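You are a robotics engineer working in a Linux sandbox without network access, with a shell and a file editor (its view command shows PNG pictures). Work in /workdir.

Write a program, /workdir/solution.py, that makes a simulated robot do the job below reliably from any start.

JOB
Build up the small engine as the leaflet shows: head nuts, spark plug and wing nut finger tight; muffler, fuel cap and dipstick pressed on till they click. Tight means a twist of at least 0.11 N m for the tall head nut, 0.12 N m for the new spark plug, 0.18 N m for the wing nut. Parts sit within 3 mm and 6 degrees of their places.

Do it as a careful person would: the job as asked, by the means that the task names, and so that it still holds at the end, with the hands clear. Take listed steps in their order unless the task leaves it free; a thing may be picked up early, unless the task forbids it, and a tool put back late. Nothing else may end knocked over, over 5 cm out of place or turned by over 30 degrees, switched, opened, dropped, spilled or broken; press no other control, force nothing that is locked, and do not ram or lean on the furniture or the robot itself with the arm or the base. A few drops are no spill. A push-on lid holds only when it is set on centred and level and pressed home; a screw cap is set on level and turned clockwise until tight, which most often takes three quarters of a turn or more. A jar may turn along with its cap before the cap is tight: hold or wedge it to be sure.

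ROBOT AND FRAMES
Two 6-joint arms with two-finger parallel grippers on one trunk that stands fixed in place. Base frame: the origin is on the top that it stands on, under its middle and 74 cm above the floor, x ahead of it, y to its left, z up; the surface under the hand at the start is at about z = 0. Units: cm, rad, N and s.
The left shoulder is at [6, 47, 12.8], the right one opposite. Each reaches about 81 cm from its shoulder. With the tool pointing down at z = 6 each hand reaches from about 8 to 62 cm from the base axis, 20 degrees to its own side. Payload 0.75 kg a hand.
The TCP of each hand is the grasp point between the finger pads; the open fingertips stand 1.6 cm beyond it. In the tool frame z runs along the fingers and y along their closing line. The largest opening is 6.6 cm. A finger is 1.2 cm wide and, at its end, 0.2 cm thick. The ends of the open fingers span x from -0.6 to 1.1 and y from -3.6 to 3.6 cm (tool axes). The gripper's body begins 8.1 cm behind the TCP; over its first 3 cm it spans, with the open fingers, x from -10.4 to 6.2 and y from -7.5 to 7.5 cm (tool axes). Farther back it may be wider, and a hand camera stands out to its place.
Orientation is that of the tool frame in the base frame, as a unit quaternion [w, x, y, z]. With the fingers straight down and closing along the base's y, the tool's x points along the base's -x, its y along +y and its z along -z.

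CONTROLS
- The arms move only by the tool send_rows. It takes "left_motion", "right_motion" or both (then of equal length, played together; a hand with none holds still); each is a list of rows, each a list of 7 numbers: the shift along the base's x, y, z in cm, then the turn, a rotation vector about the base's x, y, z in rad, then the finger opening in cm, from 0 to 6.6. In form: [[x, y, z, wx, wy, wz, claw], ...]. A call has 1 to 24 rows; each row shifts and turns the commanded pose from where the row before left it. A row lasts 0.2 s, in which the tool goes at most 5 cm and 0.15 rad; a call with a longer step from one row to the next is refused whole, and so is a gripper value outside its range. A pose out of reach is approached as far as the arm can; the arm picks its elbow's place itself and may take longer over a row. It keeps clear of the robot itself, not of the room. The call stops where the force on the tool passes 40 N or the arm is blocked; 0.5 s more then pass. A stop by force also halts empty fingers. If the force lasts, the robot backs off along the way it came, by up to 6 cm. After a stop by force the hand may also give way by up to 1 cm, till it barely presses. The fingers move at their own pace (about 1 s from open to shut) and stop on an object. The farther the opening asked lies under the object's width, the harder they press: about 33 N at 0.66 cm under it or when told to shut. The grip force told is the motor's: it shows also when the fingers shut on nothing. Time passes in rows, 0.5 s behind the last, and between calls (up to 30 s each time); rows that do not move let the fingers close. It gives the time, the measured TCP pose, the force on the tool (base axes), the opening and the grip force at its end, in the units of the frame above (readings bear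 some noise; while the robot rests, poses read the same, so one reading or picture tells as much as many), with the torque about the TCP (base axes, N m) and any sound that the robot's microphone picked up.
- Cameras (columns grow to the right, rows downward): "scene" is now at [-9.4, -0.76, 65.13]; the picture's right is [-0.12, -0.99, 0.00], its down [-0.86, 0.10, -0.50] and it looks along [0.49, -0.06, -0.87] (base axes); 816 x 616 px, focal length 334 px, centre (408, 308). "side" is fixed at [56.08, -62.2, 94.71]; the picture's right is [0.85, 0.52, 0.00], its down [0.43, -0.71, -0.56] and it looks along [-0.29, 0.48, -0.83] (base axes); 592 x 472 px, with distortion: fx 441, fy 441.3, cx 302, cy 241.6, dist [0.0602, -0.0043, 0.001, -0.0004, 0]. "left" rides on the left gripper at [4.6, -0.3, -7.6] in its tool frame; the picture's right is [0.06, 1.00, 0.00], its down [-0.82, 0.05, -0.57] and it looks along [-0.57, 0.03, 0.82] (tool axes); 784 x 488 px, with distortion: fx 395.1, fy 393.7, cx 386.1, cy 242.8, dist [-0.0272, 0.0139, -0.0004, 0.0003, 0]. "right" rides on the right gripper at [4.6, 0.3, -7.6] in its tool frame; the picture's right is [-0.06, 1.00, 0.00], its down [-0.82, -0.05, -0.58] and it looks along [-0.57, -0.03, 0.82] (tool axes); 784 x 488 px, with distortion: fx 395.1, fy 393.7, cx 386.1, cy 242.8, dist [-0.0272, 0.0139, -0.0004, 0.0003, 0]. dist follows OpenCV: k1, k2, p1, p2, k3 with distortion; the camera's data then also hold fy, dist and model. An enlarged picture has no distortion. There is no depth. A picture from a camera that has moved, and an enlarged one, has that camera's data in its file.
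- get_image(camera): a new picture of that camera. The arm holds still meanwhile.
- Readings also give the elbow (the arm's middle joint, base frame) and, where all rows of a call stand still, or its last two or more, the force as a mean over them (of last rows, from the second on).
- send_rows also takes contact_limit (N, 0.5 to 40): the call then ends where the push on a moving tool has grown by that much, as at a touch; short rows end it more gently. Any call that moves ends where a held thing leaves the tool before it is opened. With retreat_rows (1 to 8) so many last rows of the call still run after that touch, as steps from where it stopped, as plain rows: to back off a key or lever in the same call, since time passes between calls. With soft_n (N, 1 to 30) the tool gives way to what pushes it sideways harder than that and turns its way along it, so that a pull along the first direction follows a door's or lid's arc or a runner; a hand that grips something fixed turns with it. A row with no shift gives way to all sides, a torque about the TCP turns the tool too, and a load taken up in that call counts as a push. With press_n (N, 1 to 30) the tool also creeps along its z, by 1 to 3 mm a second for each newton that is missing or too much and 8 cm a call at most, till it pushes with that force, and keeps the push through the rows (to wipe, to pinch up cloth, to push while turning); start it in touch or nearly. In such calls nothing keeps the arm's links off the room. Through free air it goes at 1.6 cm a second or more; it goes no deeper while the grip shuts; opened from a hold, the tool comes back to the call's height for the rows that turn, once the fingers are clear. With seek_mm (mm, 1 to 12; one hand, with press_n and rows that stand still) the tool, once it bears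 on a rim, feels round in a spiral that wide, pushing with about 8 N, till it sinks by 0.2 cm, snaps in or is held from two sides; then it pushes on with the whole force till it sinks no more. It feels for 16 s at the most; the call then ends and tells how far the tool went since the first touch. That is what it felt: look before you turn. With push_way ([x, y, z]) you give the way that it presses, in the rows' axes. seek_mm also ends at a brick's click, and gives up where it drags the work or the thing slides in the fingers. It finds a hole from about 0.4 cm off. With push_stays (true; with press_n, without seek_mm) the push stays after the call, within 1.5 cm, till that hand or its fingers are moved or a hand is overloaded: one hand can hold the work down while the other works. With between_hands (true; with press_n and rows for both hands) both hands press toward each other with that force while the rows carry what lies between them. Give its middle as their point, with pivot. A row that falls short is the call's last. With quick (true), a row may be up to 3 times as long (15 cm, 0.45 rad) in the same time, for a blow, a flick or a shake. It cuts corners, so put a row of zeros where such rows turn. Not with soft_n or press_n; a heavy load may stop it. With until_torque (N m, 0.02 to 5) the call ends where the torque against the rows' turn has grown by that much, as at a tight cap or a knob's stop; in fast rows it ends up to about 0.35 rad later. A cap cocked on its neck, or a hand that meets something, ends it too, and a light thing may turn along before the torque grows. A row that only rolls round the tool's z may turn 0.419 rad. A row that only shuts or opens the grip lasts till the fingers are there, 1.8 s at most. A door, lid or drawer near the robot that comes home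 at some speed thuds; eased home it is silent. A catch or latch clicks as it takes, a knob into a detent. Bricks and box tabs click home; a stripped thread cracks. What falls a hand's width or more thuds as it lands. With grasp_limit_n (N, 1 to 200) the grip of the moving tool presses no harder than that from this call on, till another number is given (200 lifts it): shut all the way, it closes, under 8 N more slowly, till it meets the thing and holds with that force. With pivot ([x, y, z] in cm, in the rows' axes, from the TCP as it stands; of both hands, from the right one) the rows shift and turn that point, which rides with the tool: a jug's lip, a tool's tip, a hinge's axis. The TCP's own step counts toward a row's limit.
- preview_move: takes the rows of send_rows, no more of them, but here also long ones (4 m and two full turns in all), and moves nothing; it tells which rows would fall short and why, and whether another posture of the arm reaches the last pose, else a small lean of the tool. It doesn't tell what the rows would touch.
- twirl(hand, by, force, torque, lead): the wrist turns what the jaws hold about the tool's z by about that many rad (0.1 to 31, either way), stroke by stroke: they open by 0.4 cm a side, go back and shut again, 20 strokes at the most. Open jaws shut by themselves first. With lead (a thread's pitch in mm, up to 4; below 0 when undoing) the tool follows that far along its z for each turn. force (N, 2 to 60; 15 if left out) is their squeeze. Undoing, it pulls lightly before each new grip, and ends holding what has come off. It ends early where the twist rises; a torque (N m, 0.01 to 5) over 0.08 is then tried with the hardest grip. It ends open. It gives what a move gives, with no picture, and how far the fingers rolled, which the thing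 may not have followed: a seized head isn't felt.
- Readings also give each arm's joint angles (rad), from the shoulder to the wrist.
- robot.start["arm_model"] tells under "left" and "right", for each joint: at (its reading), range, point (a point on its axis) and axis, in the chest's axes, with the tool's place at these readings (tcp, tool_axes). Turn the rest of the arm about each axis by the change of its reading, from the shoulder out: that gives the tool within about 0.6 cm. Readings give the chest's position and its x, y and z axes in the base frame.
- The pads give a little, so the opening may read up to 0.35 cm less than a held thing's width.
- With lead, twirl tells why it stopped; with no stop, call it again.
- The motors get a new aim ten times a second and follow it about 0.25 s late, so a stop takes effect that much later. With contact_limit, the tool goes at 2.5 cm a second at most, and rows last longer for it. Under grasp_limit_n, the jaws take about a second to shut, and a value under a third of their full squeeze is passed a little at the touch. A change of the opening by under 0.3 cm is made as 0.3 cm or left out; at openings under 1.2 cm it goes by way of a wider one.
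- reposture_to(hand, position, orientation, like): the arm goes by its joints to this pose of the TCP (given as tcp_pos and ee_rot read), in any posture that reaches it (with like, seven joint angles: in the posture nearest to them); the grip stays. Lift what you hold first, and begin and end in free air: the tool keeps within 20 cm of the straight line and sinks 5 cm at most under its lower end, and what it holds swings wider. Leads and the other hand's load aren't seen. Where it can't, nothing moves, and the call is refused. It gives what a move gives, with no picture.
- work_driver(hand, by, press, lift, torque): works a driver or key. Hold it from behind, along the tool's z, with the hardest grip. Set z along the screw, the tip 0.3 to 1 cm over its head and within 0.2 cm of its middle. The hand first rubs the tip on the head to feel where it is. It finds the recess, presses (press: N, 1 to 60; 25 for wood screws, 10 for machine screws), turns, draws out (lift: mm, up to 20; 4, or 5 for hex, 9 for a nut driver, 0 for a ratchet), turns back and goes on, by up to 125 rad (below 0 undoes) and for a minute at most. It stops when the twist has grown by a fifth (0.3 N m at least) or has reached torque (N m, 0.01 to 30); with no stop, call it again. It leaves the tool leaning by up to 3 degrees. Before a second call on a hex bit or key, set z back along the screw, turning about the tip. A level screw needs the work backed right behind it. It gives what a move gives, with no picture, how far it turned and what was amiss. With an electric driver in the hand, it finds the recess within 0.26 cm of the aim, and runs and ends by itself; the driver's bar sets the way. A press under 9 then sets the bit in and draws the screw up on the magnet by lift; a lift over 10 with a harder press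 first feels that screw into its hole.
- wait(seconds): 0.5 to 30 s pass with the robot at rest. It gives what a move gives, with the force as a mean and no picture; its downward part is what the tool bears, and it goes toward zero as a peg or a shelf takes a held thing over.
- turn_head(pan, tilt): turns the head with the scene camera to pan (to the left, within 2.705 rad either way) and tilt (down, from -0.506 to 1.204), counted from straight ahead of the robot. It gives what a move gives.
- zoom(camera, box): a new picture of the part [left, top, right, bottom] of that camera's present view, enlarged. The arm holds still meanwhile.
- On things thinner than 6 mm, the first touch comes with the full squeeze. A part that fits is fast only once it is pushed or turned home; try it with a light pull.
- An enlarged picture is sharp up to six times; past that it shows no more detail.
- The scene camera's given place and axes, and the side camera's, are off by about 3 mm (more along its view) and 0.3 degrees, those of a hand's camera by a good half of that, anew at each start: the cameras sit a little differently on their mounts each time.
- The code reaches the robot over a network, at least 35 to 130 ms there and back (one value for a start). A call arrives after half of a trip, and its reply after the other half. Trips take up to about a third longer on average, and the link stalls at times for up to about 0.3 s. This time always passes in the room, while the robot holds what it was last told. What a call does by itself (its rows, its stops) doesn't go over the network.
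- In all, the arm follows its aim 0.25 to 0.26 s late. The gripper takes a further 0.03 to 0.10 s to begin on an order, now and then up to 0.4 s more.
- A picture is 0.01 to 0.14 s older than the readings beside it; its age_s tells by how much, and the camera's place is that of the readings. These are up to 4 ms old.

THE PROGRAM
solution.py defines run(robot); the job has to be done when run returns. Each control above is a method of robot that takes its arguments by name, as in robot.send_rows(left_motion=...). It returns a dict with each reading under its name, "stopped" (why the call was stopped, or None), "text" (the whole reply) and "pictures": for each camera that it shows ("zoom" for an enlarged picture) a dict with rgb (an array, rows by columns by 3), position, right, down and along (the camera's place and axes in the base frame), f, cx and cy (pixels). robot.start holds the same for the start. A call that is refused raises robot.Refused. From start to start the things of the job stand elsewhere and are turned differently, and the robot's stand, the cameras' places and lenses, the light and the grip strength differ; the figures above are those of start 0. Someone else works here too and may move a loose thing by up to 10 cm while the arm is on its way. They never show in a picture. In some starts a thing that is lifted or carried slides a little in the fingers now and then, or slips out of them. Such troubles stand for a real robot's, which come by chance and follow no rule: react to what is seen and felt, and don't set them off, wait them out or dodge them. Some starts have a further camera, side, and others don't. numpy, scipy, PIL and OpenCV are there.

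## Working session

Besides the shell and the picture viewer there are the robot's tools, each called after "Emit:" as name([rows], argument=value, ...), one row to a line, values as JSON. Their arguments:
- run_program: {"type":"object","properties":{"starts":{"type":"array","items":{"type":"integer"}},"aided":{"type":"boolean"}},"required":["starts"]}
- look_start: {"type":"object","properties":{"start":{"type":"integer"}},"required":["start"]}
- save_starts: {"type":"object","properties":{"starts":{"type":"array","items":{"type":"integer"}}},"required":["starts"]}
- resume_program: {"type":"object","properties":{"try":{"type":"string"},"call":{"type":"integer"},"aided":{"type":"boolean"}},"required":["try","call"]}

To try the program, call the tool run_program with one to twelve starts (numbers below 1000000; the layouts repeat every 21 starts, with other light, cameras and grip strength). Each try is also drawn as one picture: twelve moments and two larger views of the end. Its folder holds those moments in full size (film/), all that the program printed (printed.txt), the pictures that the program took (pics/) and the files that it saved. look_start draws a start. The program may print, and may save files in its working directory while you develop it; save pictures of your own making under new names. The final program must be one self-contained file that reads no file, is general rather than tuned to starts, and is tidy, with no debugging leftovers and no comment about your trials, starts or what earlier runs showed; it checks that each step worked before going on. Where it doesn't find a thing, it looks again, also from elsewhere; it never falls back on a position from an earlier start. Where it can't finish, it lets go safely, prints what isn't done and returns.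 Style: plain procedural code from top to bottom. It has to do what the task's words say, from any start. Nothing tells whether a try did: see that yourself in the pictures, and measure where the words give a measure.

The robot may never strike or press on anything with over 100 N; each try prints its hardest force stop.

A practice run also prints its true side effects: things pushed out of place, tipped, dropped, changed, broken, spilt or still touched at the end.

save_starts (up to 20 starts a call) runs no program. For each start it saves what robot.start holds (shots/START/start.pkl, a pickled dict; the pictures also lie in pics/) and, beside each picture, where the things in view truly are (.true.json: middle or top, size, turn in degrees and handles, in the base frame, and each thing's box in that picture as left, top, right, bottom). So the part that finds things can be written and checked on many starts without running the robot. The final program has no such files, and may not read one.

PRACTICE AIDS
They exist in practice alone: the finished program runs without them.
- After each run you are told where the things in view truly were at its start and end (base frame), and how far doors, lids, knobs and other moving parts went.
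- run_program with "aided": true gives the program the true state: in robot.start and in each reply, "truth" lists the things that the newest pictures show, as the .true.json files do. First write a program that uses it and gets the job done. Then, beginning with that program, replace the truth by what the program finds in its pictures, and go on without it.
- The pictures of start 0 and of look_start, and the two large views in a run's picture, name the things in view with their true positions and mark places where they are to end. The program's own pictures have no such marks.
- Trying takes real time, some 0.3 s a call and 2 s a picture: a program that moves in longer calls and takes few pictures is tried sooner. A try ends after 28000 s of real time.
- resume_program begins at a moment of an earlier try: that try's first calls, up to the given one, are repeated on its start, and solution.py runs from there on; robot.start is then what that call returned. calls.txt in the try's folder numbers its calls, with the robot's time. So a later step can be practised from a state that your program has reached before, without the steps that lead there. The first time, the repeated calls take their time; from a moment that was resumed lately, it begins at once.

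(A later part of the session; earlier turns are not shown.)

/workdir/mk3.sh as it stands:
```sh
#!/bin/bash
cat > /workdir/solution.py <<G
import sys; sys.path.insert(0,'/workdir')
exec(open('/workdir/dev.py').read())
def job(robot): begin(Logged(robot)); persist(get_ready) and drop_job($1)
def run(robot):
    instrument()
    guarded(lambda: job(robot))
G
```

```bash
cd /workdir && sed -n 120,260p harness.py; cat src/l_survey.py
```

```text
        if camera!='scene': keep('survey',views=[r[0]])
        return r
    @wrap('survey')
    def _(f):
        r=f(); say('survey:',*[f'{p.name}{middle_of(p.name,p.frame)[:2].round().astype(int)}' for p in world.parts if not p.seated]); checkpoint('survey'); return r
    @wrap('find_fallen')
    def _(f,name,views):
        n=len(world.parts); t=time.process_time(); f(name,views); p=world.parts[-1]
        say(' find_fallen',name,round(time.process_time()-t),'s',*((middle_of(name,p.frame).round(1),round(tilt(p.frame)/DEG)) if len(world.parts)>n else ()))
    @wrap('fit_on')
    def _(f,name,seat):
        say('STEP',name)
        try: f(name,seat)
        except Exception as e: say('TROUBLE',e,[f'{q.name}:{q.lineno}' for q in traceback.extract_tb(e.__traceback__) if q.name!='_'][1:]); raise
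        p=[p for p in world.parts if p.seat is seat and p.seated][0]; truth_of(p); world.count=getattr(world,'count',0)+1; checkpoint('done '+name)
    @wrap('clear_hands')
    def _(f):
        try: f()
        except Exception as e: say('TROUBLE clear',e,[f'{q.name}:{q.lineno}' for q in traceback.extract_tb(e.__traceback__) if q.name!='_'][1:]); raise
    @wrap('press_home')
    def _(f,part):
        world.robot.verbose='press_n'
        try: return f(part)
        finally: world.robot.verbose=False
def steps_from(n,until=19):
    steps=[(name,seat) for name,kind in KINDS.items() for seat in kind.seats]
    for p in world.parts:
        if p.seat is not None: p.seat=[q for m,q in steps if m==p.name and np.allclose(q[:2,3],p.seat[:2,3])][0]
    for k in range(n,until):
        world.count=k
        if not persist(fit_on,*steps[k]): print('gave up at',steps[k][0]); break
    persist(clear_hands)
def start_number(): return int(os.getcwd().split('start')[-1].split('_')[0])
def guarded(f):
    t=time.time()
    try: f()
    except Exception as e: say(traceback.format_exc()); print(repr(e))
    say('real',round(time.time()-t),'cpu',round(time.process_time())); pickle.dump(world.robot.log,open('log.pkl','wb'))

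def sheet(files,out='/workdir/v/a.png',cols=5,px=300):
    montage([cv2.resize(i,(px,px*i.shape[0]//i.shape[1]),interpolation=cv2.INTER_AREA) for i in map(cv2.imread,files)],cols,out)
def check(part,hand):
    m=middle_of(part.name,part.frame)
    for cam in (hand,'scene'):
        v=look(cam) if cam==hand else look('scene',m,6); hide_behind([v],[part]); snap('set '+part.name,v,[(shape_of(part.name),part.frame)],m,shape_of(part.name).size+1.5)
        keep('set '+part.name,views=[v],name=part.name,frame=part.frame)
    truth_of(part,m)
def truth_of(part,m=None):
    m=middle_of(part.name,part.frame) if m is None else m
    say('  truth',[(np.round(t['centre']-m,2),t['centre'][2],t['yaw'],t['tilt']) for t in world.robot.last_truth if NAMES.get(t['name'])==part.name and norm(m-t['centre'])<6])
def pull(name,k=0):
    seat=KINDS[name].seats[k]; say('STEP pull',name)
    try:
        if name in missing(): survey()
        ps=[p for p in world.parts if p.name==name and not p.seated]
        if not ps: raise Trouble('none')
        part=min(ps,key=lambda p:norm((middle_of(name,p.frame)-world.engine[:3,3])[:2])); part.seat=seat
        height_on_seat(part,bring(part)); world.tried=[]; checkpoint('pulled')
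    except Exception as e: say('TROUBLE',e,[f'{q.name}:{q.lineno}' for q in traceback.extract_tb(e.__traceback__) if q.name!='_'][1:]); raise
def some(todo):
    steps=[(name,seat) for name,kind in KINDS.items() for seat in kind.seats]
    for t in todo[start_number()%21]:
        if not (persist(fit_on,*steps[t]) if isinstance(t,int) else persist(pull,*t)): print('gave up at',t); break
    persist(clear_hands)
def drop_job(which=range(19)):
    """Lets each part fall once on its way, then sets it in place without fastening it."""
    rng=np.random.default_rng(start_number()); D=SimpleNamespace(armed=False)
    @wrap('lower_into')
    def _(f,part,put,lowest):
        if not D.armed: return f(part,put,lowest)
        D.armed=False; hand=part.hand; arm=world.arms[hand]
        goal=backward(hand, tool_for(part, shifted(world.engine @ part.seat, UP * (KINDS[part.name].entry + 1.5)), put))
        rows=rows_through(hand,aims_along(hand,rows_along(hand,free_way(hand,joints_now(hand),goal))),0.0)
        k=min(int(rng.integers(2,8)),len(rows)-3); wide=min(width_now(hand)+1.5,6.6)
        send(hand,rows[:k]+[(r[:6]+[wide],a) for r,a in rows[k:k+3]]); arm.opening=wide; world.parts=[p for p in world.parts if p is not part]
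        at=tool_now(hand)[:3,3]; park(hand); look('scene')
        say('DROP',part.name,'row',k,'of',len(rows),'hand at',at.round(),[(np.round(t['centre']).tolist(),t['tilt']) for t in world.robot.last_truth if NAMES.get(t['name'])==part.name and t['centre'][2]<19])
        raise Trouble('dropped on purpose')
    def place_only(name,seat):
        say('STEP',name)
        try:
            part=part_for(name,seat); h=height_on_seat(part,look_at_seat(part) if part.seated else bring(part))
            if h>KINDS[name].stop+.35 and not KINDS[name].top: h=height_on_seat(part,bring(part))
            world.tried=[]
        except Exception as e: say('TROUBLE',e,[f'{q.name}:{q.lineno}' for q in traceback.extract_tb(e.__traceback__) if q.name!='_'][1:]); raise
        checkpoint('done '+name)
    steps=[(name,seat) for name,kind in KINDS.items() for seat in kind.seats]; failed=[]
    needs={'head nut':'head','spark plug':'head','lid':'element','wing nut':'lid'}
    for k,(name,seat) in enumerate(steps):
        if needs.get(name) in failed: failed.append(name); continue
        D.armed=k in which
        for attempt in range(5):
            try:
                if attempt: clear_hands()
                place_only(name,seat); break
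            except (Trouble,world.robot.Refused) as e: pass
        else:
            failed.append(name); say('FAILED',name); persist(clear_hands); KINDS[name].seats=[q for q in KINDS[name].seats if q is not seat]
            world.parts=[p for p in world.parts if p.seat is not seat or p.seated]
    print('failed',failed)
def stage_job(todo):
    """Leaves parts in awkward poses on purpose, then sets them in place without fastening them."""
    rng=np.random.default_rng(start_number())
    def stage(name,lean,height):
        part=part_for(name,KINDS[name].seats[0]); spots=free_spots(part)
        O=list(product(spots,range(0,360,30),(-90,90) if lean else (0,),np.ravel(lean),np.ravel(height))) if np.ndim(lean)==0 else list(product(spots,range(0,360,45),(-90,90),lean,height))
        frames=[shifted(resting_pose(name,spot,yaw*DEG,l,spin),UP*h) for spot,yaw,spin,l,h in O]
        goals=SimpleNamespace(frames=np.array(frames),costs=rng.uniform(0,.3,len(frames))+[.3*o[4]+.1*(np.max(lean)-o[3]) for o in O],rises=np.full(len(frames),3.0),dearest=np.inf)
        for _ in range(3):
            plan=plan_move(part,goals)
            if np.isfinite(plan.cost) and take(part,plan): break
        else: raise Trouble('no staging')
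        say('  staging at',round(tilt(goals.frames[plan.goal])/DEG),O[plan.goal][4]); put_down(part,plan.put,goals.frames[plan.goal]); world.parts=[p for p in world.parts if p is not part]; park(plan.hand); look('scene'); world.tried=[]
        say('DROP',name,[(np.round(t['centre'],1).tolist(),t['tilt']) for t in world.robot.last_truth if NAMES.get(t['name'])==name]); checkpoint('staged')
    for name,lean,height in todo:
        say('STEP stage',name)
        try: stage(name,lean,height)
        except (Trouble,world.robot.Refused) as e: say('TROUBLE staging',e); persist(clear_hands)
        tries(name,KINDS[name].seats[0],4)
def place_only(name,seat):
    say('STEP',name)
    try:
        part=part_for(name,seat); h=height_on_seat(part,look_at_seat(part) if part.seated else bring(part))
        if h>KINDS[name].stop+.35 and not KINDS[name].top: h=height_on_seat(part,bring(part))
        world.tried=[]
    except Exception as e: say('TROUBLE',e,[f'{q.name}:{q.lineno}' for q in traceback.extract_tb(e.__traceback__) if q.name!='_'][1:]); raise
    truth_of(part); checkpoint('done '+name)
def tries(name,seat,n):
    for attempt in range(n):
        try:
            if attempt: clear_hands()
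            place_only(name,seat); return True
        except (Trouble,world.robot.Refused) as e: pass
    say('FAILED',name); print('failed',name); persist(clear_hands); KINDS[name].seats=[q for q in KINDS[name].seats if q is not seat]
    world.parts=[p for p in world.parts if p.seat is not seat or p.seated]


# ---------------------------------------------------------------- finding the things on the table

CELL = 0.2


def steep_pixels(view):
    image = level_image(view, 0)
    return np.uint8(norm(np.dstack([cv2.Sobel(image, -1, 1, 0), cv2.Sobel(image, -1, 0, 1)]), axis=-1) > 0.6)


def table_corners(view):
    """The near right and the far left corner of the top in reach; its sides show as long straight edges."""
    x, y = np.mgrid[-8:75:0.5, -70:70:0.5]
    grid = np.dstack([x, y, 0 * x])
    seen = unhidden(hide_behind([view])[0], grid.reshape(-1, 3), 0.5).reshape(x.shape)
    steep = seen * sample(cv2.dilate(steep_pixels(view), np.ones((3, 3))), project(view, grid))
    xs, ys = (values[steep.sum(axis) > 0.7 * seen.sum(axis).clip(40)] for values, axis in ((x[:, 0], 1), (y[0], 0)))
    return np.array([[xs[xs < 0].max(initial=-8) + 0.5, ys[ys < -40].max(initial=-70) + 0.5],
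                     [xs[xs > 55].min(initial=75) - 0.5, ys[ys > 40].min(initial=70) - 0.5]])


def on_table(view, pixels):
    lens = [[view.focal[0], 0, view.centre[0]], [0, view.focal[1], view.centre[1]], [0, 0, 1]]
    rays = cv2.undistortPoints(pixels[:, None].astype(float), np.array(lens), view.dist)[:, 0]
    rays = np.c_[rays, np.ones(len(rays))] @ view.frame[:3, :3].T
    return view.frame[:3, 3] + rays * (view.frame[2, 3] / np.maximum(-rays[:, 2:], 1e-3))


def blobs_in(view):
    """Clusters of sharp edges that no known thing accounts for, each as points on the table."""
    low, high = world.table
    points = on_table(view, np.vstack([np.argwhere(steep_pixels(view))[:, ::-1], (0, 0)]))[:, :2]
    cells = np.unique(((points[((points > low) & (points < high)).all(1)] - low) / CELL).astype(int), axis=0)
    points = np.c_[low + (cells + 0.5) * CELL, np.zeros(len(cells))]
    seen = unhidden(hide_behind([view])[0], points, 0.5)
    marks = np.zeros(((high - low) / CELL + 1).astype(int), np.uint8)
    marks[tuple(cells[seen].T)] = 1
    labels = cv2.connectedComponents(cv2.dilate(marks, np.ones((4, 4))))[1][tuple(cells.T)] * seen
    blobs = [points[labels == label] for label in np.unique(labels[seen])]
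    return sorted((blob for blob in blobs if len(blob) > 7), key=lambda blob: -len(blob))


def circle_round(blob):
    centre = (blob.min(0) + blob.max(0)) / 2
    return centre, norm(blob - centre, axis=1).max()


def resting_poses(name, lean, spin, level, view, point):
    """The poses in which a thing could rest with some tilt and at some level so that its middle hides a point of the table."""
    eye, poses = view.frame[:3, 3], []
    period = 2 * np.pi if lean % 180 else 2 * np.pi / folds_of(name) if folds_of(name) else 0.01
    for yaw in period * spread(period * shape_of(name).size, 0.45, 1, 48):
        frame = shifted(resting_pose(name, np.zeros(2), yaw, lean, spin), UP * level)
        poses.append(shifted(frame, (point + (eye - point) * middle_of(name, frame)[2] / eye[2]) * [1, 1, 0]))
    return [twin for frame in poses for twin in twins(name, frame)] if lean % 180 else poses


def tint_match(name, frame, view):
    """How well a thing's colour against the table's is that of its kind, from 0 to 1; a glint may make it brighter."""
    shape, colours = shape_of(name), []
    inside = np.argwhere(shape.grid < 0) * shape.step + shape.low
    around = middle_of(name, frame) * [1, 1, 0] + np.c_[polygon(shape.size + 2.5, 60), np.zeros(60)]
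    for points in (place(frame, inside[::1 + len(inside) // 300]), around):
        points = points[unhidden(view, points) | (np.arange(len(points)) == 0)]
        colours.append(np.median(sample(level_image(view, 1), project(view, points) / 2), 0))
    (red, green, blue), (bright, ruddy) = colours[0] - colours[1], TINTS[name]
    brighter, redder = (red + green + blue) / 3 - bright, red - (green + blue) / 2 - ruddy
    glint = max(brighter, 0)
    return np.exp(-0.5 * (brighter / (0.45 + glint)) ** 2 - 0.5 * (redder / (0.15 + 0.25 * ruddy + 0.25 * glint)) ** 2)


def missing():
    names = [name for name, _ in things()]
    return [name for name in TINTS if names.count(name) < (len(KINDS[name].seats) if name in KINDS else 1)]


def look_in_rack(camera):
    """Finds the parts that stand in the rack's holes."""
    names, rack = sorted(set(missing()) & set(RACK_FEET)), world.furniture.get('rack')
    if not names or rack is None:
        return
    view = look(camera, rack[:3, 3] + UP * 5, 12)
    del world.furniture['rack']
    result = search(shape_of('rack'), [rack], hide_behind([view]), resting_freedom('rack', rack, 2, 0.04), 4)
    world.furniture['rack'] = rack = result.frame if result.score > 0.5 and result.count > 150 else rack
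    for name in names:
        hide_behind([view])
        starts = [rack @ pose((0, hole, RACK_FEET[name])) for hole in RACK_HOLES]
        result = max((search(shape_of(name), twins(name, start), [view], resting_freedom(name, start, 0.3), 0.5) for start in starts),
                     key=lambda found: found.score * (found.count > 40))
        if result.score > 0.4 and result.count > 40:
            world.parts.append(new_part(name, result.frame))


def stands_apart(name, frame):
    nearest = min(norm(middle_of(name, frame) - middle_of(*thing)) for thing in things() if thing[0] != 'stand')
    return nearest > 1 and room_around(outer_points(name, frame[None]), 0.0, things())[0] > -0.2


def ruled_out(name, point):
    return sum(name == wrong and norm((spot - point)[:2]) < 3 for wrong, spot in world.ruled_out) > 1


def identify(blob, view):
    """Fits the missing things to a blob and notes the one that matches, if any."""
    (point, radius), eye, best = circle_round(blob), view.frame[:3, 3], (0.35, None, None)
    for name in missing():
        shape = shape_of(name)
        if not 0.3 < shape.size / radius < 2.2 or ruled_out(name, point):
            continue
        for (lean, spin), level in product(KINDS[name].poses if name in KINDS else [UPRIGHT], {0, STAND_TOP * (name == 'gasket')}):
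            starts, reach = resting_poses(name, lean, spin, level, view, point), max(abs(radius - shape.size), 1.0) + max(0.25 * shape.size, 0.3)
            result = search(shape, starts, [view], resting_freedom(name, starts[-1], reach, 0.04), reach, 3, 500)
            if result.score > 0.42 and result.count > 0.6 * len(own_edges(shape, result.frame, eye, 500)) and stands_apart(name, result.frame):
                covered = hidden_by_shape(bulk_of(name), result.frame, blob, eye, 0.3).mean()
                best = max(best, (result.score * covered ** 0.5 * tint_match(name, result.frame, view), name, result.frame), key=lambda option: option[0])
    _, name, frame = best
    if name == 'rack':
        world.furniture['rack'] = frame
        look_in_rack(view.camera)
    elif name:
        world.parts.append(new_part(name, frame))
        note_stand(world.parts[-1])
    return name is not None


def find_with(camera):
    """Looks for what is missing; gives the view and the middles of the blobs that stay unexplained."""
    whole, unexplained = look(camera), []
    if 'rack' in world.furniture and in_picture(whole, project(whole, world.furniture['rack'][:3, 3])):
        look_in_rack(camera)
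    for rough in blobs_in(whole):
        point, radius = circle_round(rough)
        if missing() and unhidden(hide_behind([whole])[0], rough, 0.5).sum() > 7:
            view, found = look(camera, point, max(radius + 3, 7)), True
            while found:
                found = False
                for blob in blobs_in(view):
                    centre = circle_round(blob)[0]
                    if not found and norm(blob - point, axis=1).min() < radius + 0.5 and all(norm(centre - spot) > 0.7 for spot in unexplained):
                        found = identify(blob, view)
                        unexplained += [centre] * (not found and len(blob) > 30)
    return hide_behind([whole])[0], unexplained


def suspect_points(name, view):
    """Points of the table behind whatever a view shows unexplained and behind the rack, each with the level of its support."""
    eye, spacing, points = view.frame[:3, 3], shape_of(name).size + 1, []
    for blob in blobs_in(view):
        for point in [circle_round(blob)[0], *blob] * (len(blob) > 15):
            points += [(point, 0)] * all(norm(point - taken) > spacing for taken, _ in points)
    if name in RACK_FEET and 'rack' in world.furniture:
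        tops = place(world.furniture['rack'], [(0, hole, RACK_TOP + 1) for hole in RACK_HOLES])
        points += [(eye + (top - eye) * eye[2] / (eye - top)[2], RACK_TOP) for top in tops[unhidden(view, tops)]]
    return [(point, level) for point, level in points if norm(point - eye) < 55]


def find_fallen(name, views):
    """Looks harder for a part, which may lean on something, be half hidden or have fallen on the rack."""
    shape, best = shape_of(name), (0.13, None)
    leaning = [(15, spin) for spin in range(0, 360, 90)] if folds_of(name) == 1 else [(lean, 0) for lean in (20, 45, 68, 112, 135, 160)]
    for view in views:
        for point, level in suspect_points(name, view):
            for lean, spin in KINDS[name].poses + leaning * (level == 0):
                starts, reach = resting_poses(name, lean, spin, level, view, point), 0.7 * shape.size + 1
                result = search(shape, starts, [view], leaning_freedom(name, starts[-1], reach), reach, 3, 500)
                if result.count > 30 and stands_apart(name, result.frame) and not ruled_out(name, middle_of(name, result.frame)):
                    shown = result.count / len(own_edges(shape, result.frame, view.frame[:3, 3], 500))
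                    merit = (result.score - 0.2 - 0.04 * ((lean, spin) in leaning)) * min(shown, 1) ** 0.5 * tint_match(name, result.frame, view)
                    best = max(best, (merit, result.frame), key=lambda option: option[0])
    if best[1] is not None:
        world.parts.append(new_part(name, best[1]))


def well_shown(view, spots, farthest):
    pixels = project(view, spots)
    shown = (np.abs(pixels / view.size - 0.5) < 0.43).all(1) & (norm(spots - view.frame[:3, 3], axis=1) < farthest)
    shown[shown] = unhidden(view, spots[shown] + UP * 0.8, 1.2)
    return shown


def best_lookout(spots, weights):
    """The hand and the posture that show most of some spots on the table."""
    best, order = (0, None, None), np.searchsorted(np.cumsum(weights), spread(12, 1) * weights.sum())
    for hand, target, swing, lean in product(HANDS, spots[np.unique(order)], (-0.7, 0, 0.7), (-0.3, 0.15, 0.6)):
        joints = backward(hand, viewing_pose(hand, target, 20, swing, lean, 0))
        if posture_cost(joints) < 1 and path_room(hand, joints[None])[0] > 2:
            view = lens_view(hand, forward(hand, joints) @ world.arms[hand].mount)
            gain = weights @ well_shown(hide_behind([hide_behind_robot(view, hand, {hand: joints})])[0], spots, 45)
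            if gain > best[0] and clears_base(hand, joints[None], 6.6):
                best = gain, hand, joints
    return best[1:]


def find_leaflet():
    """The leaflet stands in the arms' way, and its pictures aren't to be taken for parts."""
    view, results = hide_behind([look('scene')])[0], []
    for y in range(-45, 46, 15):
        starts = [pose((50, y, 0), about_z(yaw * DEG)) for yaw in range(-20, 21, 5)]
        results.append(search(shape_of('leaflet'), starts, [view], freedom((55, y, 10), [6, 6, 0.1], [0.002, 0.002, 0.1]), 10, 3, 600))
    best = max(results, key=lambda result: result.score * (result.count > 100))
    if best.score > 0.42:
        world.furniture['leaflet'] = best.frame
    world.table = table_corners(view)


def survey():
    """Finds all loose things anew: with the head camera, then with the hands' where that one can't see; gives their views."""
    world.parts = [part for part in world.parts if part.seated]
    for hand in HANDS:
        park(hand)
    (x0, y0), (x1, y1) = world.table
    spots = np.mgrid[x0:x1:1.5, y0:y1:1.5, :1].reshape(3, -1).T
    spots = spots[room_around(spots[:, None] + UP * 0.3, 0.0, things()) > 0.7]
    view, unexplained = find_with('scene')
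    weights, views = np.where(well_shown(view, spots, 130), 0.02, np.where(spots[:, 0] > 0, 1.0, 0.2)), []
    for spot in unexplained:
        weights[norm(spots - spot, axis=1) < 2] = 4
    for _ in range(10):
        hand, joints = best_lookout(spots, weights) if missing() else (None, None)
        if hand is None:
            break
        park(other(hand))
        travel(hand, joints, 6.6)
        views.append(find_with(hand)[0])
        weights[well_shown(views[-1], spots, 45)] *= 0.1
    return views
```

```bash
cd /workdir && cp solution.py solution_043.py && ./mk3.sh "[1,7,10,14,17,18]" && cat solution.py
```

```text
import sys; sys.path.insert(0,'/workdir')
exec(open('/workdir/dev.py').read())
def job(robot): begin(Logged(robot)); persist(get_ready) and drop_job([1,7,10,14,17,18])
def run(robot):
    instrument()
    guarded(lambda: job(robot))
```

Emit:
run_program(starts=[3,9,14,17], aided=true)

```text
start 3: the program ran to its end; ended at 645 s after 529 calls; force stops 0; side effects: sv nut3 is still touched; picture: runs/044_start3/film.png
truly, at the start (base frame, cm): intake valve middle [52.4, 6.8, 0.7], turned -120.0 degrees; exhaust valve middle [33.1, -19.0, 0.7], turned 127.0 degrees; dowel sleeve middle [31.3, 18.8, 0.7], turned 170.0 degrees; dowel sleeve middle [51.7, 22.7, 0.7], turned 131.0 degrees; copper head gasket middle [41.5, 28.5, 1.3], turned -90.0 degrees; cylinder head middle [6.6, 23.9, 1.5], turned 149.0 degrees; air cleaner pan middle [29.2, -35.7, 0.7], turned 39.0 degrees; pleated element middle [52.8, -1.5, 1.8], turned -18.0 degrees; air cleaner lid middle [19.0, -16.2, 0.6], turned 50.0 degrees; tank strainer middle [29.6, 28.8, 1.6], turned -78.0 degrees; tall head nut middle [9.9, -3.3, 0.9], turned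 56.0 degrees; tall head nut middle [42.6, -5.3, 0.9], turned 39.0 degrees; tall head nut middle [11.1, 2.9, 0.9], turned -56.0 degrees; tall head nut middle [16.3, -39.1, 0.9], turned -174.0 degrees; new spark plug middle [46.4, -30.9, 6.4], turned -86.0 degrees; wing nut middle [18.3, -32.9, 0.8], turned 20.0 degrees
truly, at the end (base frame, cm): intake valve middle [30.4, -0.1, 12.5], turned -45.0 degrees; exhaust valve middle [33.6, -0.1, 12.5], turned 115.0 degrees; dowel sleeve middle [35.6, -1.5, 16.0], turned 166.0 degrees; copper head gasket middle [31.9, 2.5, 16.1], turned -90.0 degrees; cylinder head middle [31.9, 2.4, 17.7], turned -90.0 degrees; air cleaner pan middle [29.2, -35.7, 0.7], turned 39.0 degrees; pleated element middle [52.8, -1.5, 1.8], turned -18.0 degrees; air cleaner lid middle [13.7, 5.8, 0.6], turned 154.0 degrees; tank strainer middle [29.6, 28.8, 1.6], turned -78.0 degrees; tall head nut middle [29.0, 6.5, 20.3], turned -150.0 degrees; tall head nut middle [35.6, -1.5, 20.3], turned -91.0 degrees; tall head nut middle [4.9, 3.6, 0.9], turned -166.0 degrees; tall head nut middle [12.2, 7.1, 2.8], turned 131.0 degrees; new spark plug middle [46.4, -30.9, 6.4], turned -86.0 degrees; wing nut middle [18.3, -32.9, 0.8], turned 20.0 degrees; muffler middle [42.3, 40.3, 2.1], turned 164.0 degrees
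trouble: there is no free way
trouble: there is no free way
trouble: there is no free way
trouble: there is no free way
trouble: there is no free way
trouble: there is no free way
trouble: there is no free way
trouble: there is no free way
trouble: there is no free way
trouble: there is no free way
trouble: there is no free way
trouble: there is no free way
trouble: there is no free way
trouble: there is no free way
trouble: there is no free way
trouble: there is no free way
trouble: there is no free way
trouble: there is no free way
trouble: there is no free way
trouble: there is no free way
trouble: there is no free way
trouble: there is no free way
trouble: there is no free way
trouble: there is no free way
trouble: there is no free way
trouble: there is no free way
trouble: there is no free way
trouble: there is no free way
trouble: there is no free way
trouble: there is no free way
trouble: there is no free way
trouble: there is no free way
trouble: there is no free way
trouble: there is no free way
trouble: there is no free way
trouble: there is no free way
trouble: there is no free way
trouble: there is no free way
trouble: there is no free way
trouble: there is no free way
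trouble: there is no free way
trouble: there is no free way
trouble: there is no free way
trouble: there is no free way
trouble: there is no free way
trouble: there is no free way
trouble: there is no free way
trouble: there is no free way
trouble: there is no free way
trouble: there is no free way
trouble: there is no free way
trouble: there is no free way
trouble: there is no free way
trouble: there is no free way
trouble: there is no free way
trouble: there is no free way
trouble: there is no free way
trouble: there is no free way
trouble: there is no free way
trouble: there is no free way
trouble: there is no free way
trouble: there is no free way
trouble: there is no free way
trouble: there is no free way
trouble: there is no free way
trouble: there is no free way
trouble: there is no free way
trouble: there is no free way
trouble: there is no free way
trouble: there is no free way
trouble: there is no free way
trouble: there is no free way
failed ['head nut', 'head nut', 'spark plug', 'pan', 'element', 'lid', 'wing nut', 'strainer', 'fuel cap', 'dipstick', 'muffler']

start 9: the program ran to its end; ended at 2487 s after 2214 calls; force stops 0; side effects: sv muffler on the floor; picture: runs/044_start9/film.png
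truly, at the start (base frame, cm): intake valve middle [20.5, 2.5, 0.7], turned 168.0 degrees; exhaust valve middle [43.6, -38.4, 0.7], turned -153.0 degrees; dowel sleeve middle [26.1, 43.2, 0.7], turned 97.0 degrees; dowel sleeve middle [29.9, 51.4, 0.7], turned 131.0 degrees; copper head gasket middle [53.1, 19.4, 1.3], turned -66.0 degrees; cylinder head middle [11.5, 15.9, 1.5], turned -108.0 degrees; air cleaner pan middle [30.1, -15.4, 0.7], turned -118.0 degrees; pleated element middle [6.5, -17.7, 1.8], turned -23.0 degrees; air cleaner lid middle [31.8, -32.3, 0.6], turned 116.0 degrees; tank strainer middle [31.0, 24.3, 1.6], turned -111.0 degrees; tall head nut middle [22.2, -0.3, 0.9], turned -103.0 degrees; tall head nut middle [34.2, -22.9, 0.9], turned 84.0 degrees; tall head nut middle [8.6, -10.2, 0.9], turned -71.0 degrees; tall head nut middle [13.6, -28.4, 0.9], turned 3.0 degrees; new spark plug middle [44.0, -23.3, 6.4], turned -80.0 degrees; wing nut middle [21.4, -31.5, 0.8], turned -148.0 degrees
truly, at the end (base frame, cm): intake valve middle [30.4, -0.1, 12.5], turned -65.0 degrees; exhaust valve middle [33.6, -0.1, 12.5], turned -95.0 degrees; copper head gasket middle [32.0, 2.5, 16.1], turned -90.0 degrees; cylinder head middle [32.1, 2.6, 17.7], turned -90.0 degrees; air cleaner pan middle [29.0, -8.0, 15.7], turned 17.0 degrees; pleated element middle [29.0, -8.1, 17.1], turned -53.0 degrees; air cleaner lid middle [29.0, -8.0, 18.6], turned 131.0 degrees; tank strainer middle [33.2, 13.7, 14.3], turned 137.0 degrees; tall head nut middle [35.0, 6.5, 20.3], turned 45.0 degrees; tall head nut middle [28.4, -1.5, 20.3], turned -11.0 degrees; tall head nut middle [35.6, -1.5, 20.3], turned -47.0 degrees; tall head nut middle [29.0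, 6.5, 20.3], turned -69.0 degrees; new spark plug middle [32.1, 1.4, 22.1], turned -119.0 degrees; wing nut middle [29.0, -8.0, 20.8], turned 150.0 degrees; muffler middle [-39.3, 24.2, -71.9], turned -146.0 degrees; fuel cap middle [33.2, 13.7, 15.6], turned 138.0 degrees
trouble: there is no free way
trouble: there is no free way
trouble: there is no free way
trouble: there is no free way
trouble: there is no free way
trouble: there is no free way
trouble: there is no free way
trouble: there is no free way
failed ['dipstick', 'muffler']

start 14: the program ran to its end; ended at 2416 s after 1935 calls; force stops 0; side effects: none; picture: runs/044_start14/film.png
truly, at the start (base frame, cm): intake valve middle [20.5, -31.7, 0.7], turned 91.0 degrees; exhaust valve middle [13.8, -4.4, 0.7], turned -55.0 degrees; dowel sleeve middle [55.3, 27.1, 0.7], turned 144.0 degrees; dowel sleeve middle [39.4, 25.1, 0.7], turned -20.0 degrees; copper head gasket middle [52.2, 16.3, 1.3], turned -94.0 degrees; cylinder head middle [25.9, 25.7, 1.5], turned 94.0 degrees; air cleaner pan middle [6.8, -21.1, 0.7], turned -134.0 degrees; pleated element middle [27.0, -44.6, 1.8], turned 128.0 degrees; air cleaner lid middle [36.9, -46.8, 0.6], turned 57.0 degrees; tank strainer middle [45.3, 27.7, 1.6], turned 5.0 degrees; tall head nut middle [13.3, 14.1, 0.9], turned 112.0 degrees; tall head nut middle [20.5, 7.1, 0.9], turned -96.0 degrees; tall head nut middle [49.2, -4.2, 0.9], turned 41.0 degrees; tall head nut middle [33.9, -31.0, 0.9], turned -55.0 degrees; new spark plug middle [44.0, -25.6, 6.4], turned -75.0 degrees; wing nut middle [22.2, -7.3, 0.7], turned -18.0 degrees
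truly, at the end (base frame, cm): 
failed ['wing nut']

start 17: the program ran to its end; ended at 1574 s after 1224 calls; force stops 0; side effects: none; picture: runs/044_start17/film.png
truly, at the start (base frame, cm): intake valve middle [41.7, -12.0, 0.7], turned -95.0 degrees; exhaust valve middle [35.8, -26.4, 0.7], turned -110.0 degrees; dowel sleeve middle [17.6, 35.3, 0.7], turned -100.0 degrees; dowel sleeve middle [34.7, 29.5, 0.7], turned -61.0 degrees; copper head gasket middle [46.4, 27.2, 1.3], turned -116.0 degrees; cylinder head middle [49.7, 10.3, 1.5], turned -119.0 degrees; air cleaner pan middle [25.8, -41.8, 0.7], turned 97.0 degrees; pleated element middle [45.3, -4.2, 1.8], turned -99.0 degrees; air cleaner lid middle [31.8, -19.1, 0.6], turned 87.0 degrees; tank strainer middle [10.6, 32.7, 1.6], turned -147.0 degrees; tall head nut middle [51.6, -2.3, 0.9], turned -18.0 degrees; tall head nut middle [43.5, -41.2, 0.9], turned 127.0 degrees; tall head nut middle [27.7, -25.5, 0.9], turned 34.0 degrees; tall head nut middle [20.8, -11.7, 0.9], turned 1.0 degrees; new spark plug middle [45.4, -29.0, 6.4], turned -96.0 degrees; wing nut middle [23.4, -20.3, 0.8], turned 114.0 degrees
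truly, at the end (base frame, cm): intake valve middle [30.4, -0.1, 12.5], turned -43.0 degrees; exhaust valve middle [33.6, -0.1, 12.5], turned 167.0 degrees; dowel sleeve middle [35.6, -1.5, 16.0], turned 108.0 degrees; dowel sleeve middle [29.0, 6.5, 16.0], turned -105.0 degrees; copper head gasket middle [32.1, 2.6, 16.5], turned -88.0 degrees; cylinder head middle [32.1, 2.6, 18.0], turned -90.0 degrees; air cleaner pan middle [29.0, -8.0, 15.7], turned 142.0 degrees; pleated element middle [29.0, -7.9, 17.1], turned -159.0 degrees; air cleaner lid middle [29.0, -8.0, 18.6], turned 177.0 degrees; tank strainer middle [33.2, 13.8, 14.3], turned -125.0 degrees; tall head nut middle [35.0, 6.5, 20.3], turned 63.0 degrees; tall head nut middle [28.4, -1.5, 20.3], turned -78.0 degrees; tall head nut middle [29.0, 6.5, 20.3], turned -156.0 degrees; tall head nut middle [35.6, -1.5, 20.3], turned -90.0 degrees; new spark plug middle [45.4, -29.0, 6.4], turned -96.0 degrees; wing nut middle [29.0, -8.0, 20.8], turned 56.0 degrees
failed ['spark plug']
```

```bash
cd /workdir; for s in 3 9 14 17; do echo == $s; ./lg 044_start$s | grep -a "DROP\|TROUBLE\|FAILED\|find_fallen\|!" | cut -c1-190 | uniq -f1 | head -42; done
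```

```text
== 3
[153|192s] ! send_rows heard=thud
[155|198s] DROP exhaust valve row 6 of 28 hand at [31. -21. 16.] [([36.0, -23.0, 1.0], 84)]
[155|198s] TROUBLE dropped on purpose ['bring:262', '<lambda>:48']
[467|565s] DROP head nut row 2 of 39 hand at [11. 3. 17.] [([43.0, -5.0, 1.0], 97), ([5.0, 4.0, 1.0], 94), ([16.0, -39.0, 1.0], 97)]
[467|565s] TROUBLE dropped on purpose ['bring:262', '<lambda>:48']
[528|639s] ! send_rows right hand out of reach, approached as far as the arm can=row 21 (row 21: the arm would meet the robot's body; short by 0.4 cm 
[529|645s] TROUBLE the arm was held up ['bring:259', 'put_down:240', 'travel:266']
[529|645s] TROUBLE clear there is no free way ['set_aside:83', 'put_down:240', 'travel:261', 'free_way:253']
[529|645s] FAILED head nut
[529|645s] TROUBLE clear there is no free way ['set_aside:83', 'put_down:240', 'travel:261', 'free_way:253']
[529|645s] TROUBLE there is no free way ['part_for:43', '<lambda>:48', 'survey:213', 'park:273', 'travel:261', 'free_way:253']
[529|645s] TROUBLE clear there is no free way ['park:273', 'travel:261', 'free_way:253']
[529|645s] FAILED head nut
[529|645s] TROUBLE clear there is no free way ['park:273', 'travel:261', 'free_way:253']
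[529|645s] TROUBLE there is no free way ['part_for:43', '<lambda>:48', 'survey:213', 'park:273', 'travel:261', 'free_way:253']
[529|645s] TROUBLE clear there is no free way ['park:273', 'travel:261', 'free_way:253']
[529|645s] FAILED spark plug
[529|645s] TROUBLE clear there is no free way ['park:273', 'travel:261', 'free_way:253']
[529|645s] TROUBLE there is no free way ['part_for:43', '<lambda>:48', 'survey:213', 'park:273', 'travel:261', 'free_way:253']
[529|645s] TROUBLE clear there is no free way ['park:273', 'travel:261', 'free_way:253']
[529|645s] FAILED pan
[529|645s] TROUBLE clear there is no free way ['park:273', 'travel:261', 'free_way:253']
[529|645s] TROUBLE there is no free way ['part_for:43', '<lambda>:48', 'survey:213', 'park:273', 'travel:261', 'free_way:253']
[529|645s] TROUBLE clear there is no free way ['park:273', 'travel:261', 'free_way:253']
[529|645s] FAILED element
[529|645s] TROUBLE clear there is no free way ['park:273', 'travel:261', 'free_way:253']
[529|645s] TROUBLE there is no free way ['part_for:43', '<lambda>:48', 'survey:213', 'park:273', 'travel:261', 'free_way:253']
[529|645s] TROUBLE clear there is no free way ['park:273', 'travel:261', 'free_way:253']
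[529|645s] FAILED strainer
[529|645s] TROUBLE clear there is no free way ['park:273', 'travel:261', 'free_way:253']
[529|645s] TROUBLE there is no free way ['part_for:43', '<lambda>:48', 'survey:213', 'park:273', 'travel:261', 'free_way:253']
[529|645s] TROUBLE clear there is no free way ['park:273', 'travel:261', 'free_way:253']
[529|645s] FAILED fuel cap
[529|645s] TROUBLE clear there is no free way ['park:273', 'travel:261', 'free_way:253']
[529|645s] TROUBLE there is no free way ['part_for:43', '<lambda>:48', 'survey:213', 'park:273', 'travel:261', 'free_way:253']
[529|645s] TROUBLE clear there is no free way ['park:273', 'travel:261', 'free_way:253']
[529|645s] FAILED dipstick
[529|645s] TROUBLE clear there is no free way ['park:273', 'travel:261', 'free_way:253']
[529|645s] TROUBLE there is no free way ['part_for:43', '<lambda>:48', 'survey:213', 'park:273', 'travel:261', 'free_way:253']
[529|645s] TROUBLE clear there is no free way ['park:273', 'travel:261', 'free_way:253']
[529|645s] FAILED muffler
[529|645s] TROUBLE clear there is no free way ['park:273', 'travel:261', 'free_way:253']
== 9
[84|171s] TROUBLE the intake valve is not where it was ['bring:261', 'take:167', 'doubt:24']
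[234|366s] ! send_rows heard=thud
[236|374s] DROP exhaust valve row 4 of 34 hand at [40. -33. 11.] [([45.0, -36.0, 1.0], 84)]
[236|374s] TROUBLE dropped on purpose ['bring:262', '<lambda>:48']
[522|724s] DROP head nut row 7 of 27 hand at [37. -13. 12.] [([22.0, -0.0, 1.0], 97), ([35.0, -11.0, 1.0], 97), ([9.0, -10.0, 1.0], 97)]
[522|724s] TROUBLE dropped on purpose ['bring:262', '<lambda>:48']
[746|971s] DROP spark plug row 7 of 28 hand at [41. -14. 16.] [([31.0, -11.0, 1.0], 99)]
[746|971s] TROUBLE dropped on purpose ['bring:262', '<lambda>:48']
[858|1073s] find_fallen spark plug 86 s [31.8 -10.3 1.6] 111
[863|1112s] TROUBLE the spark plug is not where it was ['bring:258', 'take:167', 'doubt:24']
[1064|1362s] DROP wing nut row 3 of 20 hand at [21. -23. 6.] [([20.0, -27.0, 1.0], 90)]
[1064|1362s] TROUBLE dropped on purpose ['bring:262', '<lambda>:48']
[1093|1401s] ! send_rows left hand out of reach, approached as far as the arm can=row 4 (row 4: the arm would meet the robot's body; short by 0.6 cm a
[1248|1584s] DROP dipstick row 2 of 21 hand at [40. -16. 23.] []
[1248|1584s] TROUBLE dropped on purpose ['bring:262', '<lambda>:48']
[1377|1670s] find_fallen dipstick 14 s
[1377|1670s] TROUBLE the dipstick is not to be found ['part_for:51']
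[1506|1778s] find_fallen dipstick 21 s [39.6 -6.5 2.7] 110
[1525|1833s] TROUBLE there is no free way ['bring:259', 'put_down:240', 'travel:261', 'free_way:253']
[1525|1833s] TROUBLE clear there is no free way ['set_aside:81', 'put_down:240', 'travel:261', 'free_way:253']
[1525|1833s] FAILED dipstick
[1525|1833s] TROUBLE clear there is no free way ['set_aside:81', 'put_down:240', 'travel:261', 'free_way:253']
[1568|1936s] ! send_rows heard=thud
[1569|1940s] ! send_rows heard=thud, thud
[1570|1944s] DROP muffler row 5 of 38 hand at [6. -13. 18.] [([-39.0, 24.0, -72.0], 90)]
[1570|1944s] TROUBLE dropped on purpose ['bring:262', '<lambda>:48']
[1674|2027s] find_fallen muffler 21 s [-5.4 49.1 2.2] 78
[1896|2027s] TROUBLE the muffler cannot be taken ['bring:265', 'doubt:24']
[2001|2198s] find_fallen muffler 31 s [-5.7 -37.2 2.7] 64
[2008|2236s] TROUBLE the muffler is not where it was ['bring:261', 'take:167', 'doubt:24']
[2103|2316s] find_fallen muffler 48 s [42.5 -2. 4.1] 153
[2111|2358s] TROUBLE the muffler is not where it was ['bring:258', 'take:167', 'doubt:24']
[2204|2454s] find_fallen muffler 19 s [-5.7 -37.2 2.7] 64
[2213|2482s] TROUBLE the muffler is not where it was ['bring:261', 'take:167', 'doubt:24']
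[2213|2482s] FAILED muffler
== 14
[102|182s] ! send_rows right hand out of reach, approached as far as the arm can=row 4 (row 4: the arm would meet the robot's body; short by 0.3 cm an
[104|184s] ! send_rows right hand out of reach, approached as far as the arm can=row 1 (row 1: the arm would meet the robot's body; short by 0.3 cm an
[112|191s] ! send_rows right hand out of reach, approached as far as the arm can=row 1 (row 1: the arm would meet the robot's body; short by 0.6 cm an
[114|192s] ! send_rows right hand out of reach, approached as far as the arm can=row 1 (row 1: the arm would meet the robot's body; short by 2.2 cm an
[115|193s] ! send_rows right hand out of reach, approached as far as the arm can=row 1 (row 1: the arm would meet the robot's body; short by 0.9 cm an
[116|194s] ! send_rows right hand out of reach, approached as far as the arm can=row 1 (row 1: the arm would meet the robot's body; short by 0.6 cm an
[122|199s] ! send_rows right hand out of reach, approached as far as the arm can=row 4 (row 4: the arm would meet the robot's body; short by 0.8 cm an
[124|202s] ! send_rows right hand out of reach, approached as far as the arm can=row 1 (row 1: the arm would meet the robot's body; short by 3.5 cm an
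[125|202s] ! send_rows right hand out of reach, approached as far as the arm can=row 1 (row 1: the arm would meet the robot's body; short by 0.9 cm an
[126|203s] ! send_rows right hand out of reach, approached as far as the arm can=row 1 (row 1: the arm would meet the robot's body; short by 0.6 cm an
[130|208s] TROUBLE the fingers do not get down to the exhaust valve ['bring:261', 'take:188']
[156|256s] DROP exhaust valve row 2 of 37 hand at [12. -10. 12.] [([16.0, -5.0, 1.0], 84)]
[156|256s] TROUBLE dropped on purpose ['bring:262', '<lambda>:48']
[325|446s] TROUBLE the dowel sleeve does not go in ['bring:262', '<lambda>:48', 'lower_into:224']
[564|739s] ! send_rows heard=thud
[566|746s] DROP head nut row 6 of 34 hand at [14. 14. 27.] [([6.0, 22.0, 1.0], 97), ([20.0, 7.0, 1.0], 97), ([49.0, -4.0, 1.0], 97)]
[566|746s] TROUBLE dropped on purpose ['bring:262', '<lambda>:48']
[763|1017s] DROP spark plug row 5 of 28 hand at [42. -18. 14.] [([31.0, -23.0, 1.0], 97)]
[763|1017s] TROUBLE dropped on purpose ['bring:262', '<lambda>:48']
[1004|1324s] ! send_rows heard=thud
[1006|1331s] DROP wing nut row 4 of 18 hand at [14. -9. 24.] []
[1006|1331s] TROUBLE dropped on purpose ['bring:262', '<lambda>:48']
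[1125|1442s] find_fallen wing nut 99 s [51.5 -35.9 1.2] 40
[1125|1442s] TROUBLE the wing nut cannot be taken ['bring:265', 'doubt:24']
[1182|1532s] TROUBLE the wing nut is not where it was ['bring:261', 'take:167', 'doubt:24']
[1303|1647s] find_fallen wing nut 87 s [41.1 -12.7 0.6] 121
[1303|1647s] TROUBLE the wing nut cannot be taken ['bring:265', 'doubt:24']
[1418|1786s] find_fallen wing nut 90 s [50.1 20. 1.3] 38
[1426|1824s] TROUBLE the wing nut is not where it was ['bring:261', 'take:167', 'doubt:24']
[1426|1824s] FAILED wing nut
[1523|1936s] DROP dipstick row 2 of 54 hand at [45. -28. 16.] []
[1523|1936s] TROUBLE dropped on purpose ['bring:262', '<lambda>:48']
[1613|2064s] ! send_rows heard=thud
[1616|2076s] DROP muffler row 6 of 37 hand at [16. -10. 20.] []
[1616|2076s] TROUBLE dropped on purpose ['bring:262', '<lambda>:48']
[1741|2179s] find_fallen muffler 64 s [29.7 -14.7 3.1] 112
[1747|2221s] TROUBLE the muffler is not where it was ['bring:261', 'take:167', 'doubt:24']
[1866|2327s] find_fallen muffler 69 s [-6.8 -27.6 3.1] 111
[1873|2366s] TROUBLE the muffler is not where it was ['bring:261', 'take:167', 'doubt:24']
== 17
[158|259s] ! send_rows heard=thud
[161|269s] DROP exhaust valve row 6 of 33 hand at [32. -25. 14.] [([37.0, -31.0, 1.0], 84)]
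[161|269s] TROUBLE dropped on purpose ['bring:262', '<lambda>:48']
[468|631s] DROP head nut row 7 of 23 hand at [36. -24. 12.] [([52.0, -2.0, 1.0], 97), ([33.0, -23.0, 1.0], 0), ([21.0, -12.0, 1.0], 97)]
[468|631s] TROUBLE dropped on purpose ['bring:262', '<lambda>:48']
[656|851s] TROUBLE the spark plug cannot be taken ['bring:265', 'doubt:24']
[796|1062s] FAILED spark plug
[928|1247s] DROP wing nut row 2 of 39 hand at [29. -26. 11.] [([31.0, -20.0, 1.0], 90)]
[928|1247s] TROUBLE dropped on purpose ['bring:262', '<lambda>:48']
[1079|1433s] DROP dipstick row 2 of 31 hand at [44. -26. 19.] []
[1079|1433s] TROUBLE dropped on purpose ['bring:262', '<lambda>:48']
[1187|1536s] DROP muffler row 4 of 26 hand at [53. 35. 9.] []
[1187|1536s] TROUBLE dropped on purpose ['bring:262', '<lambda>:48']
```

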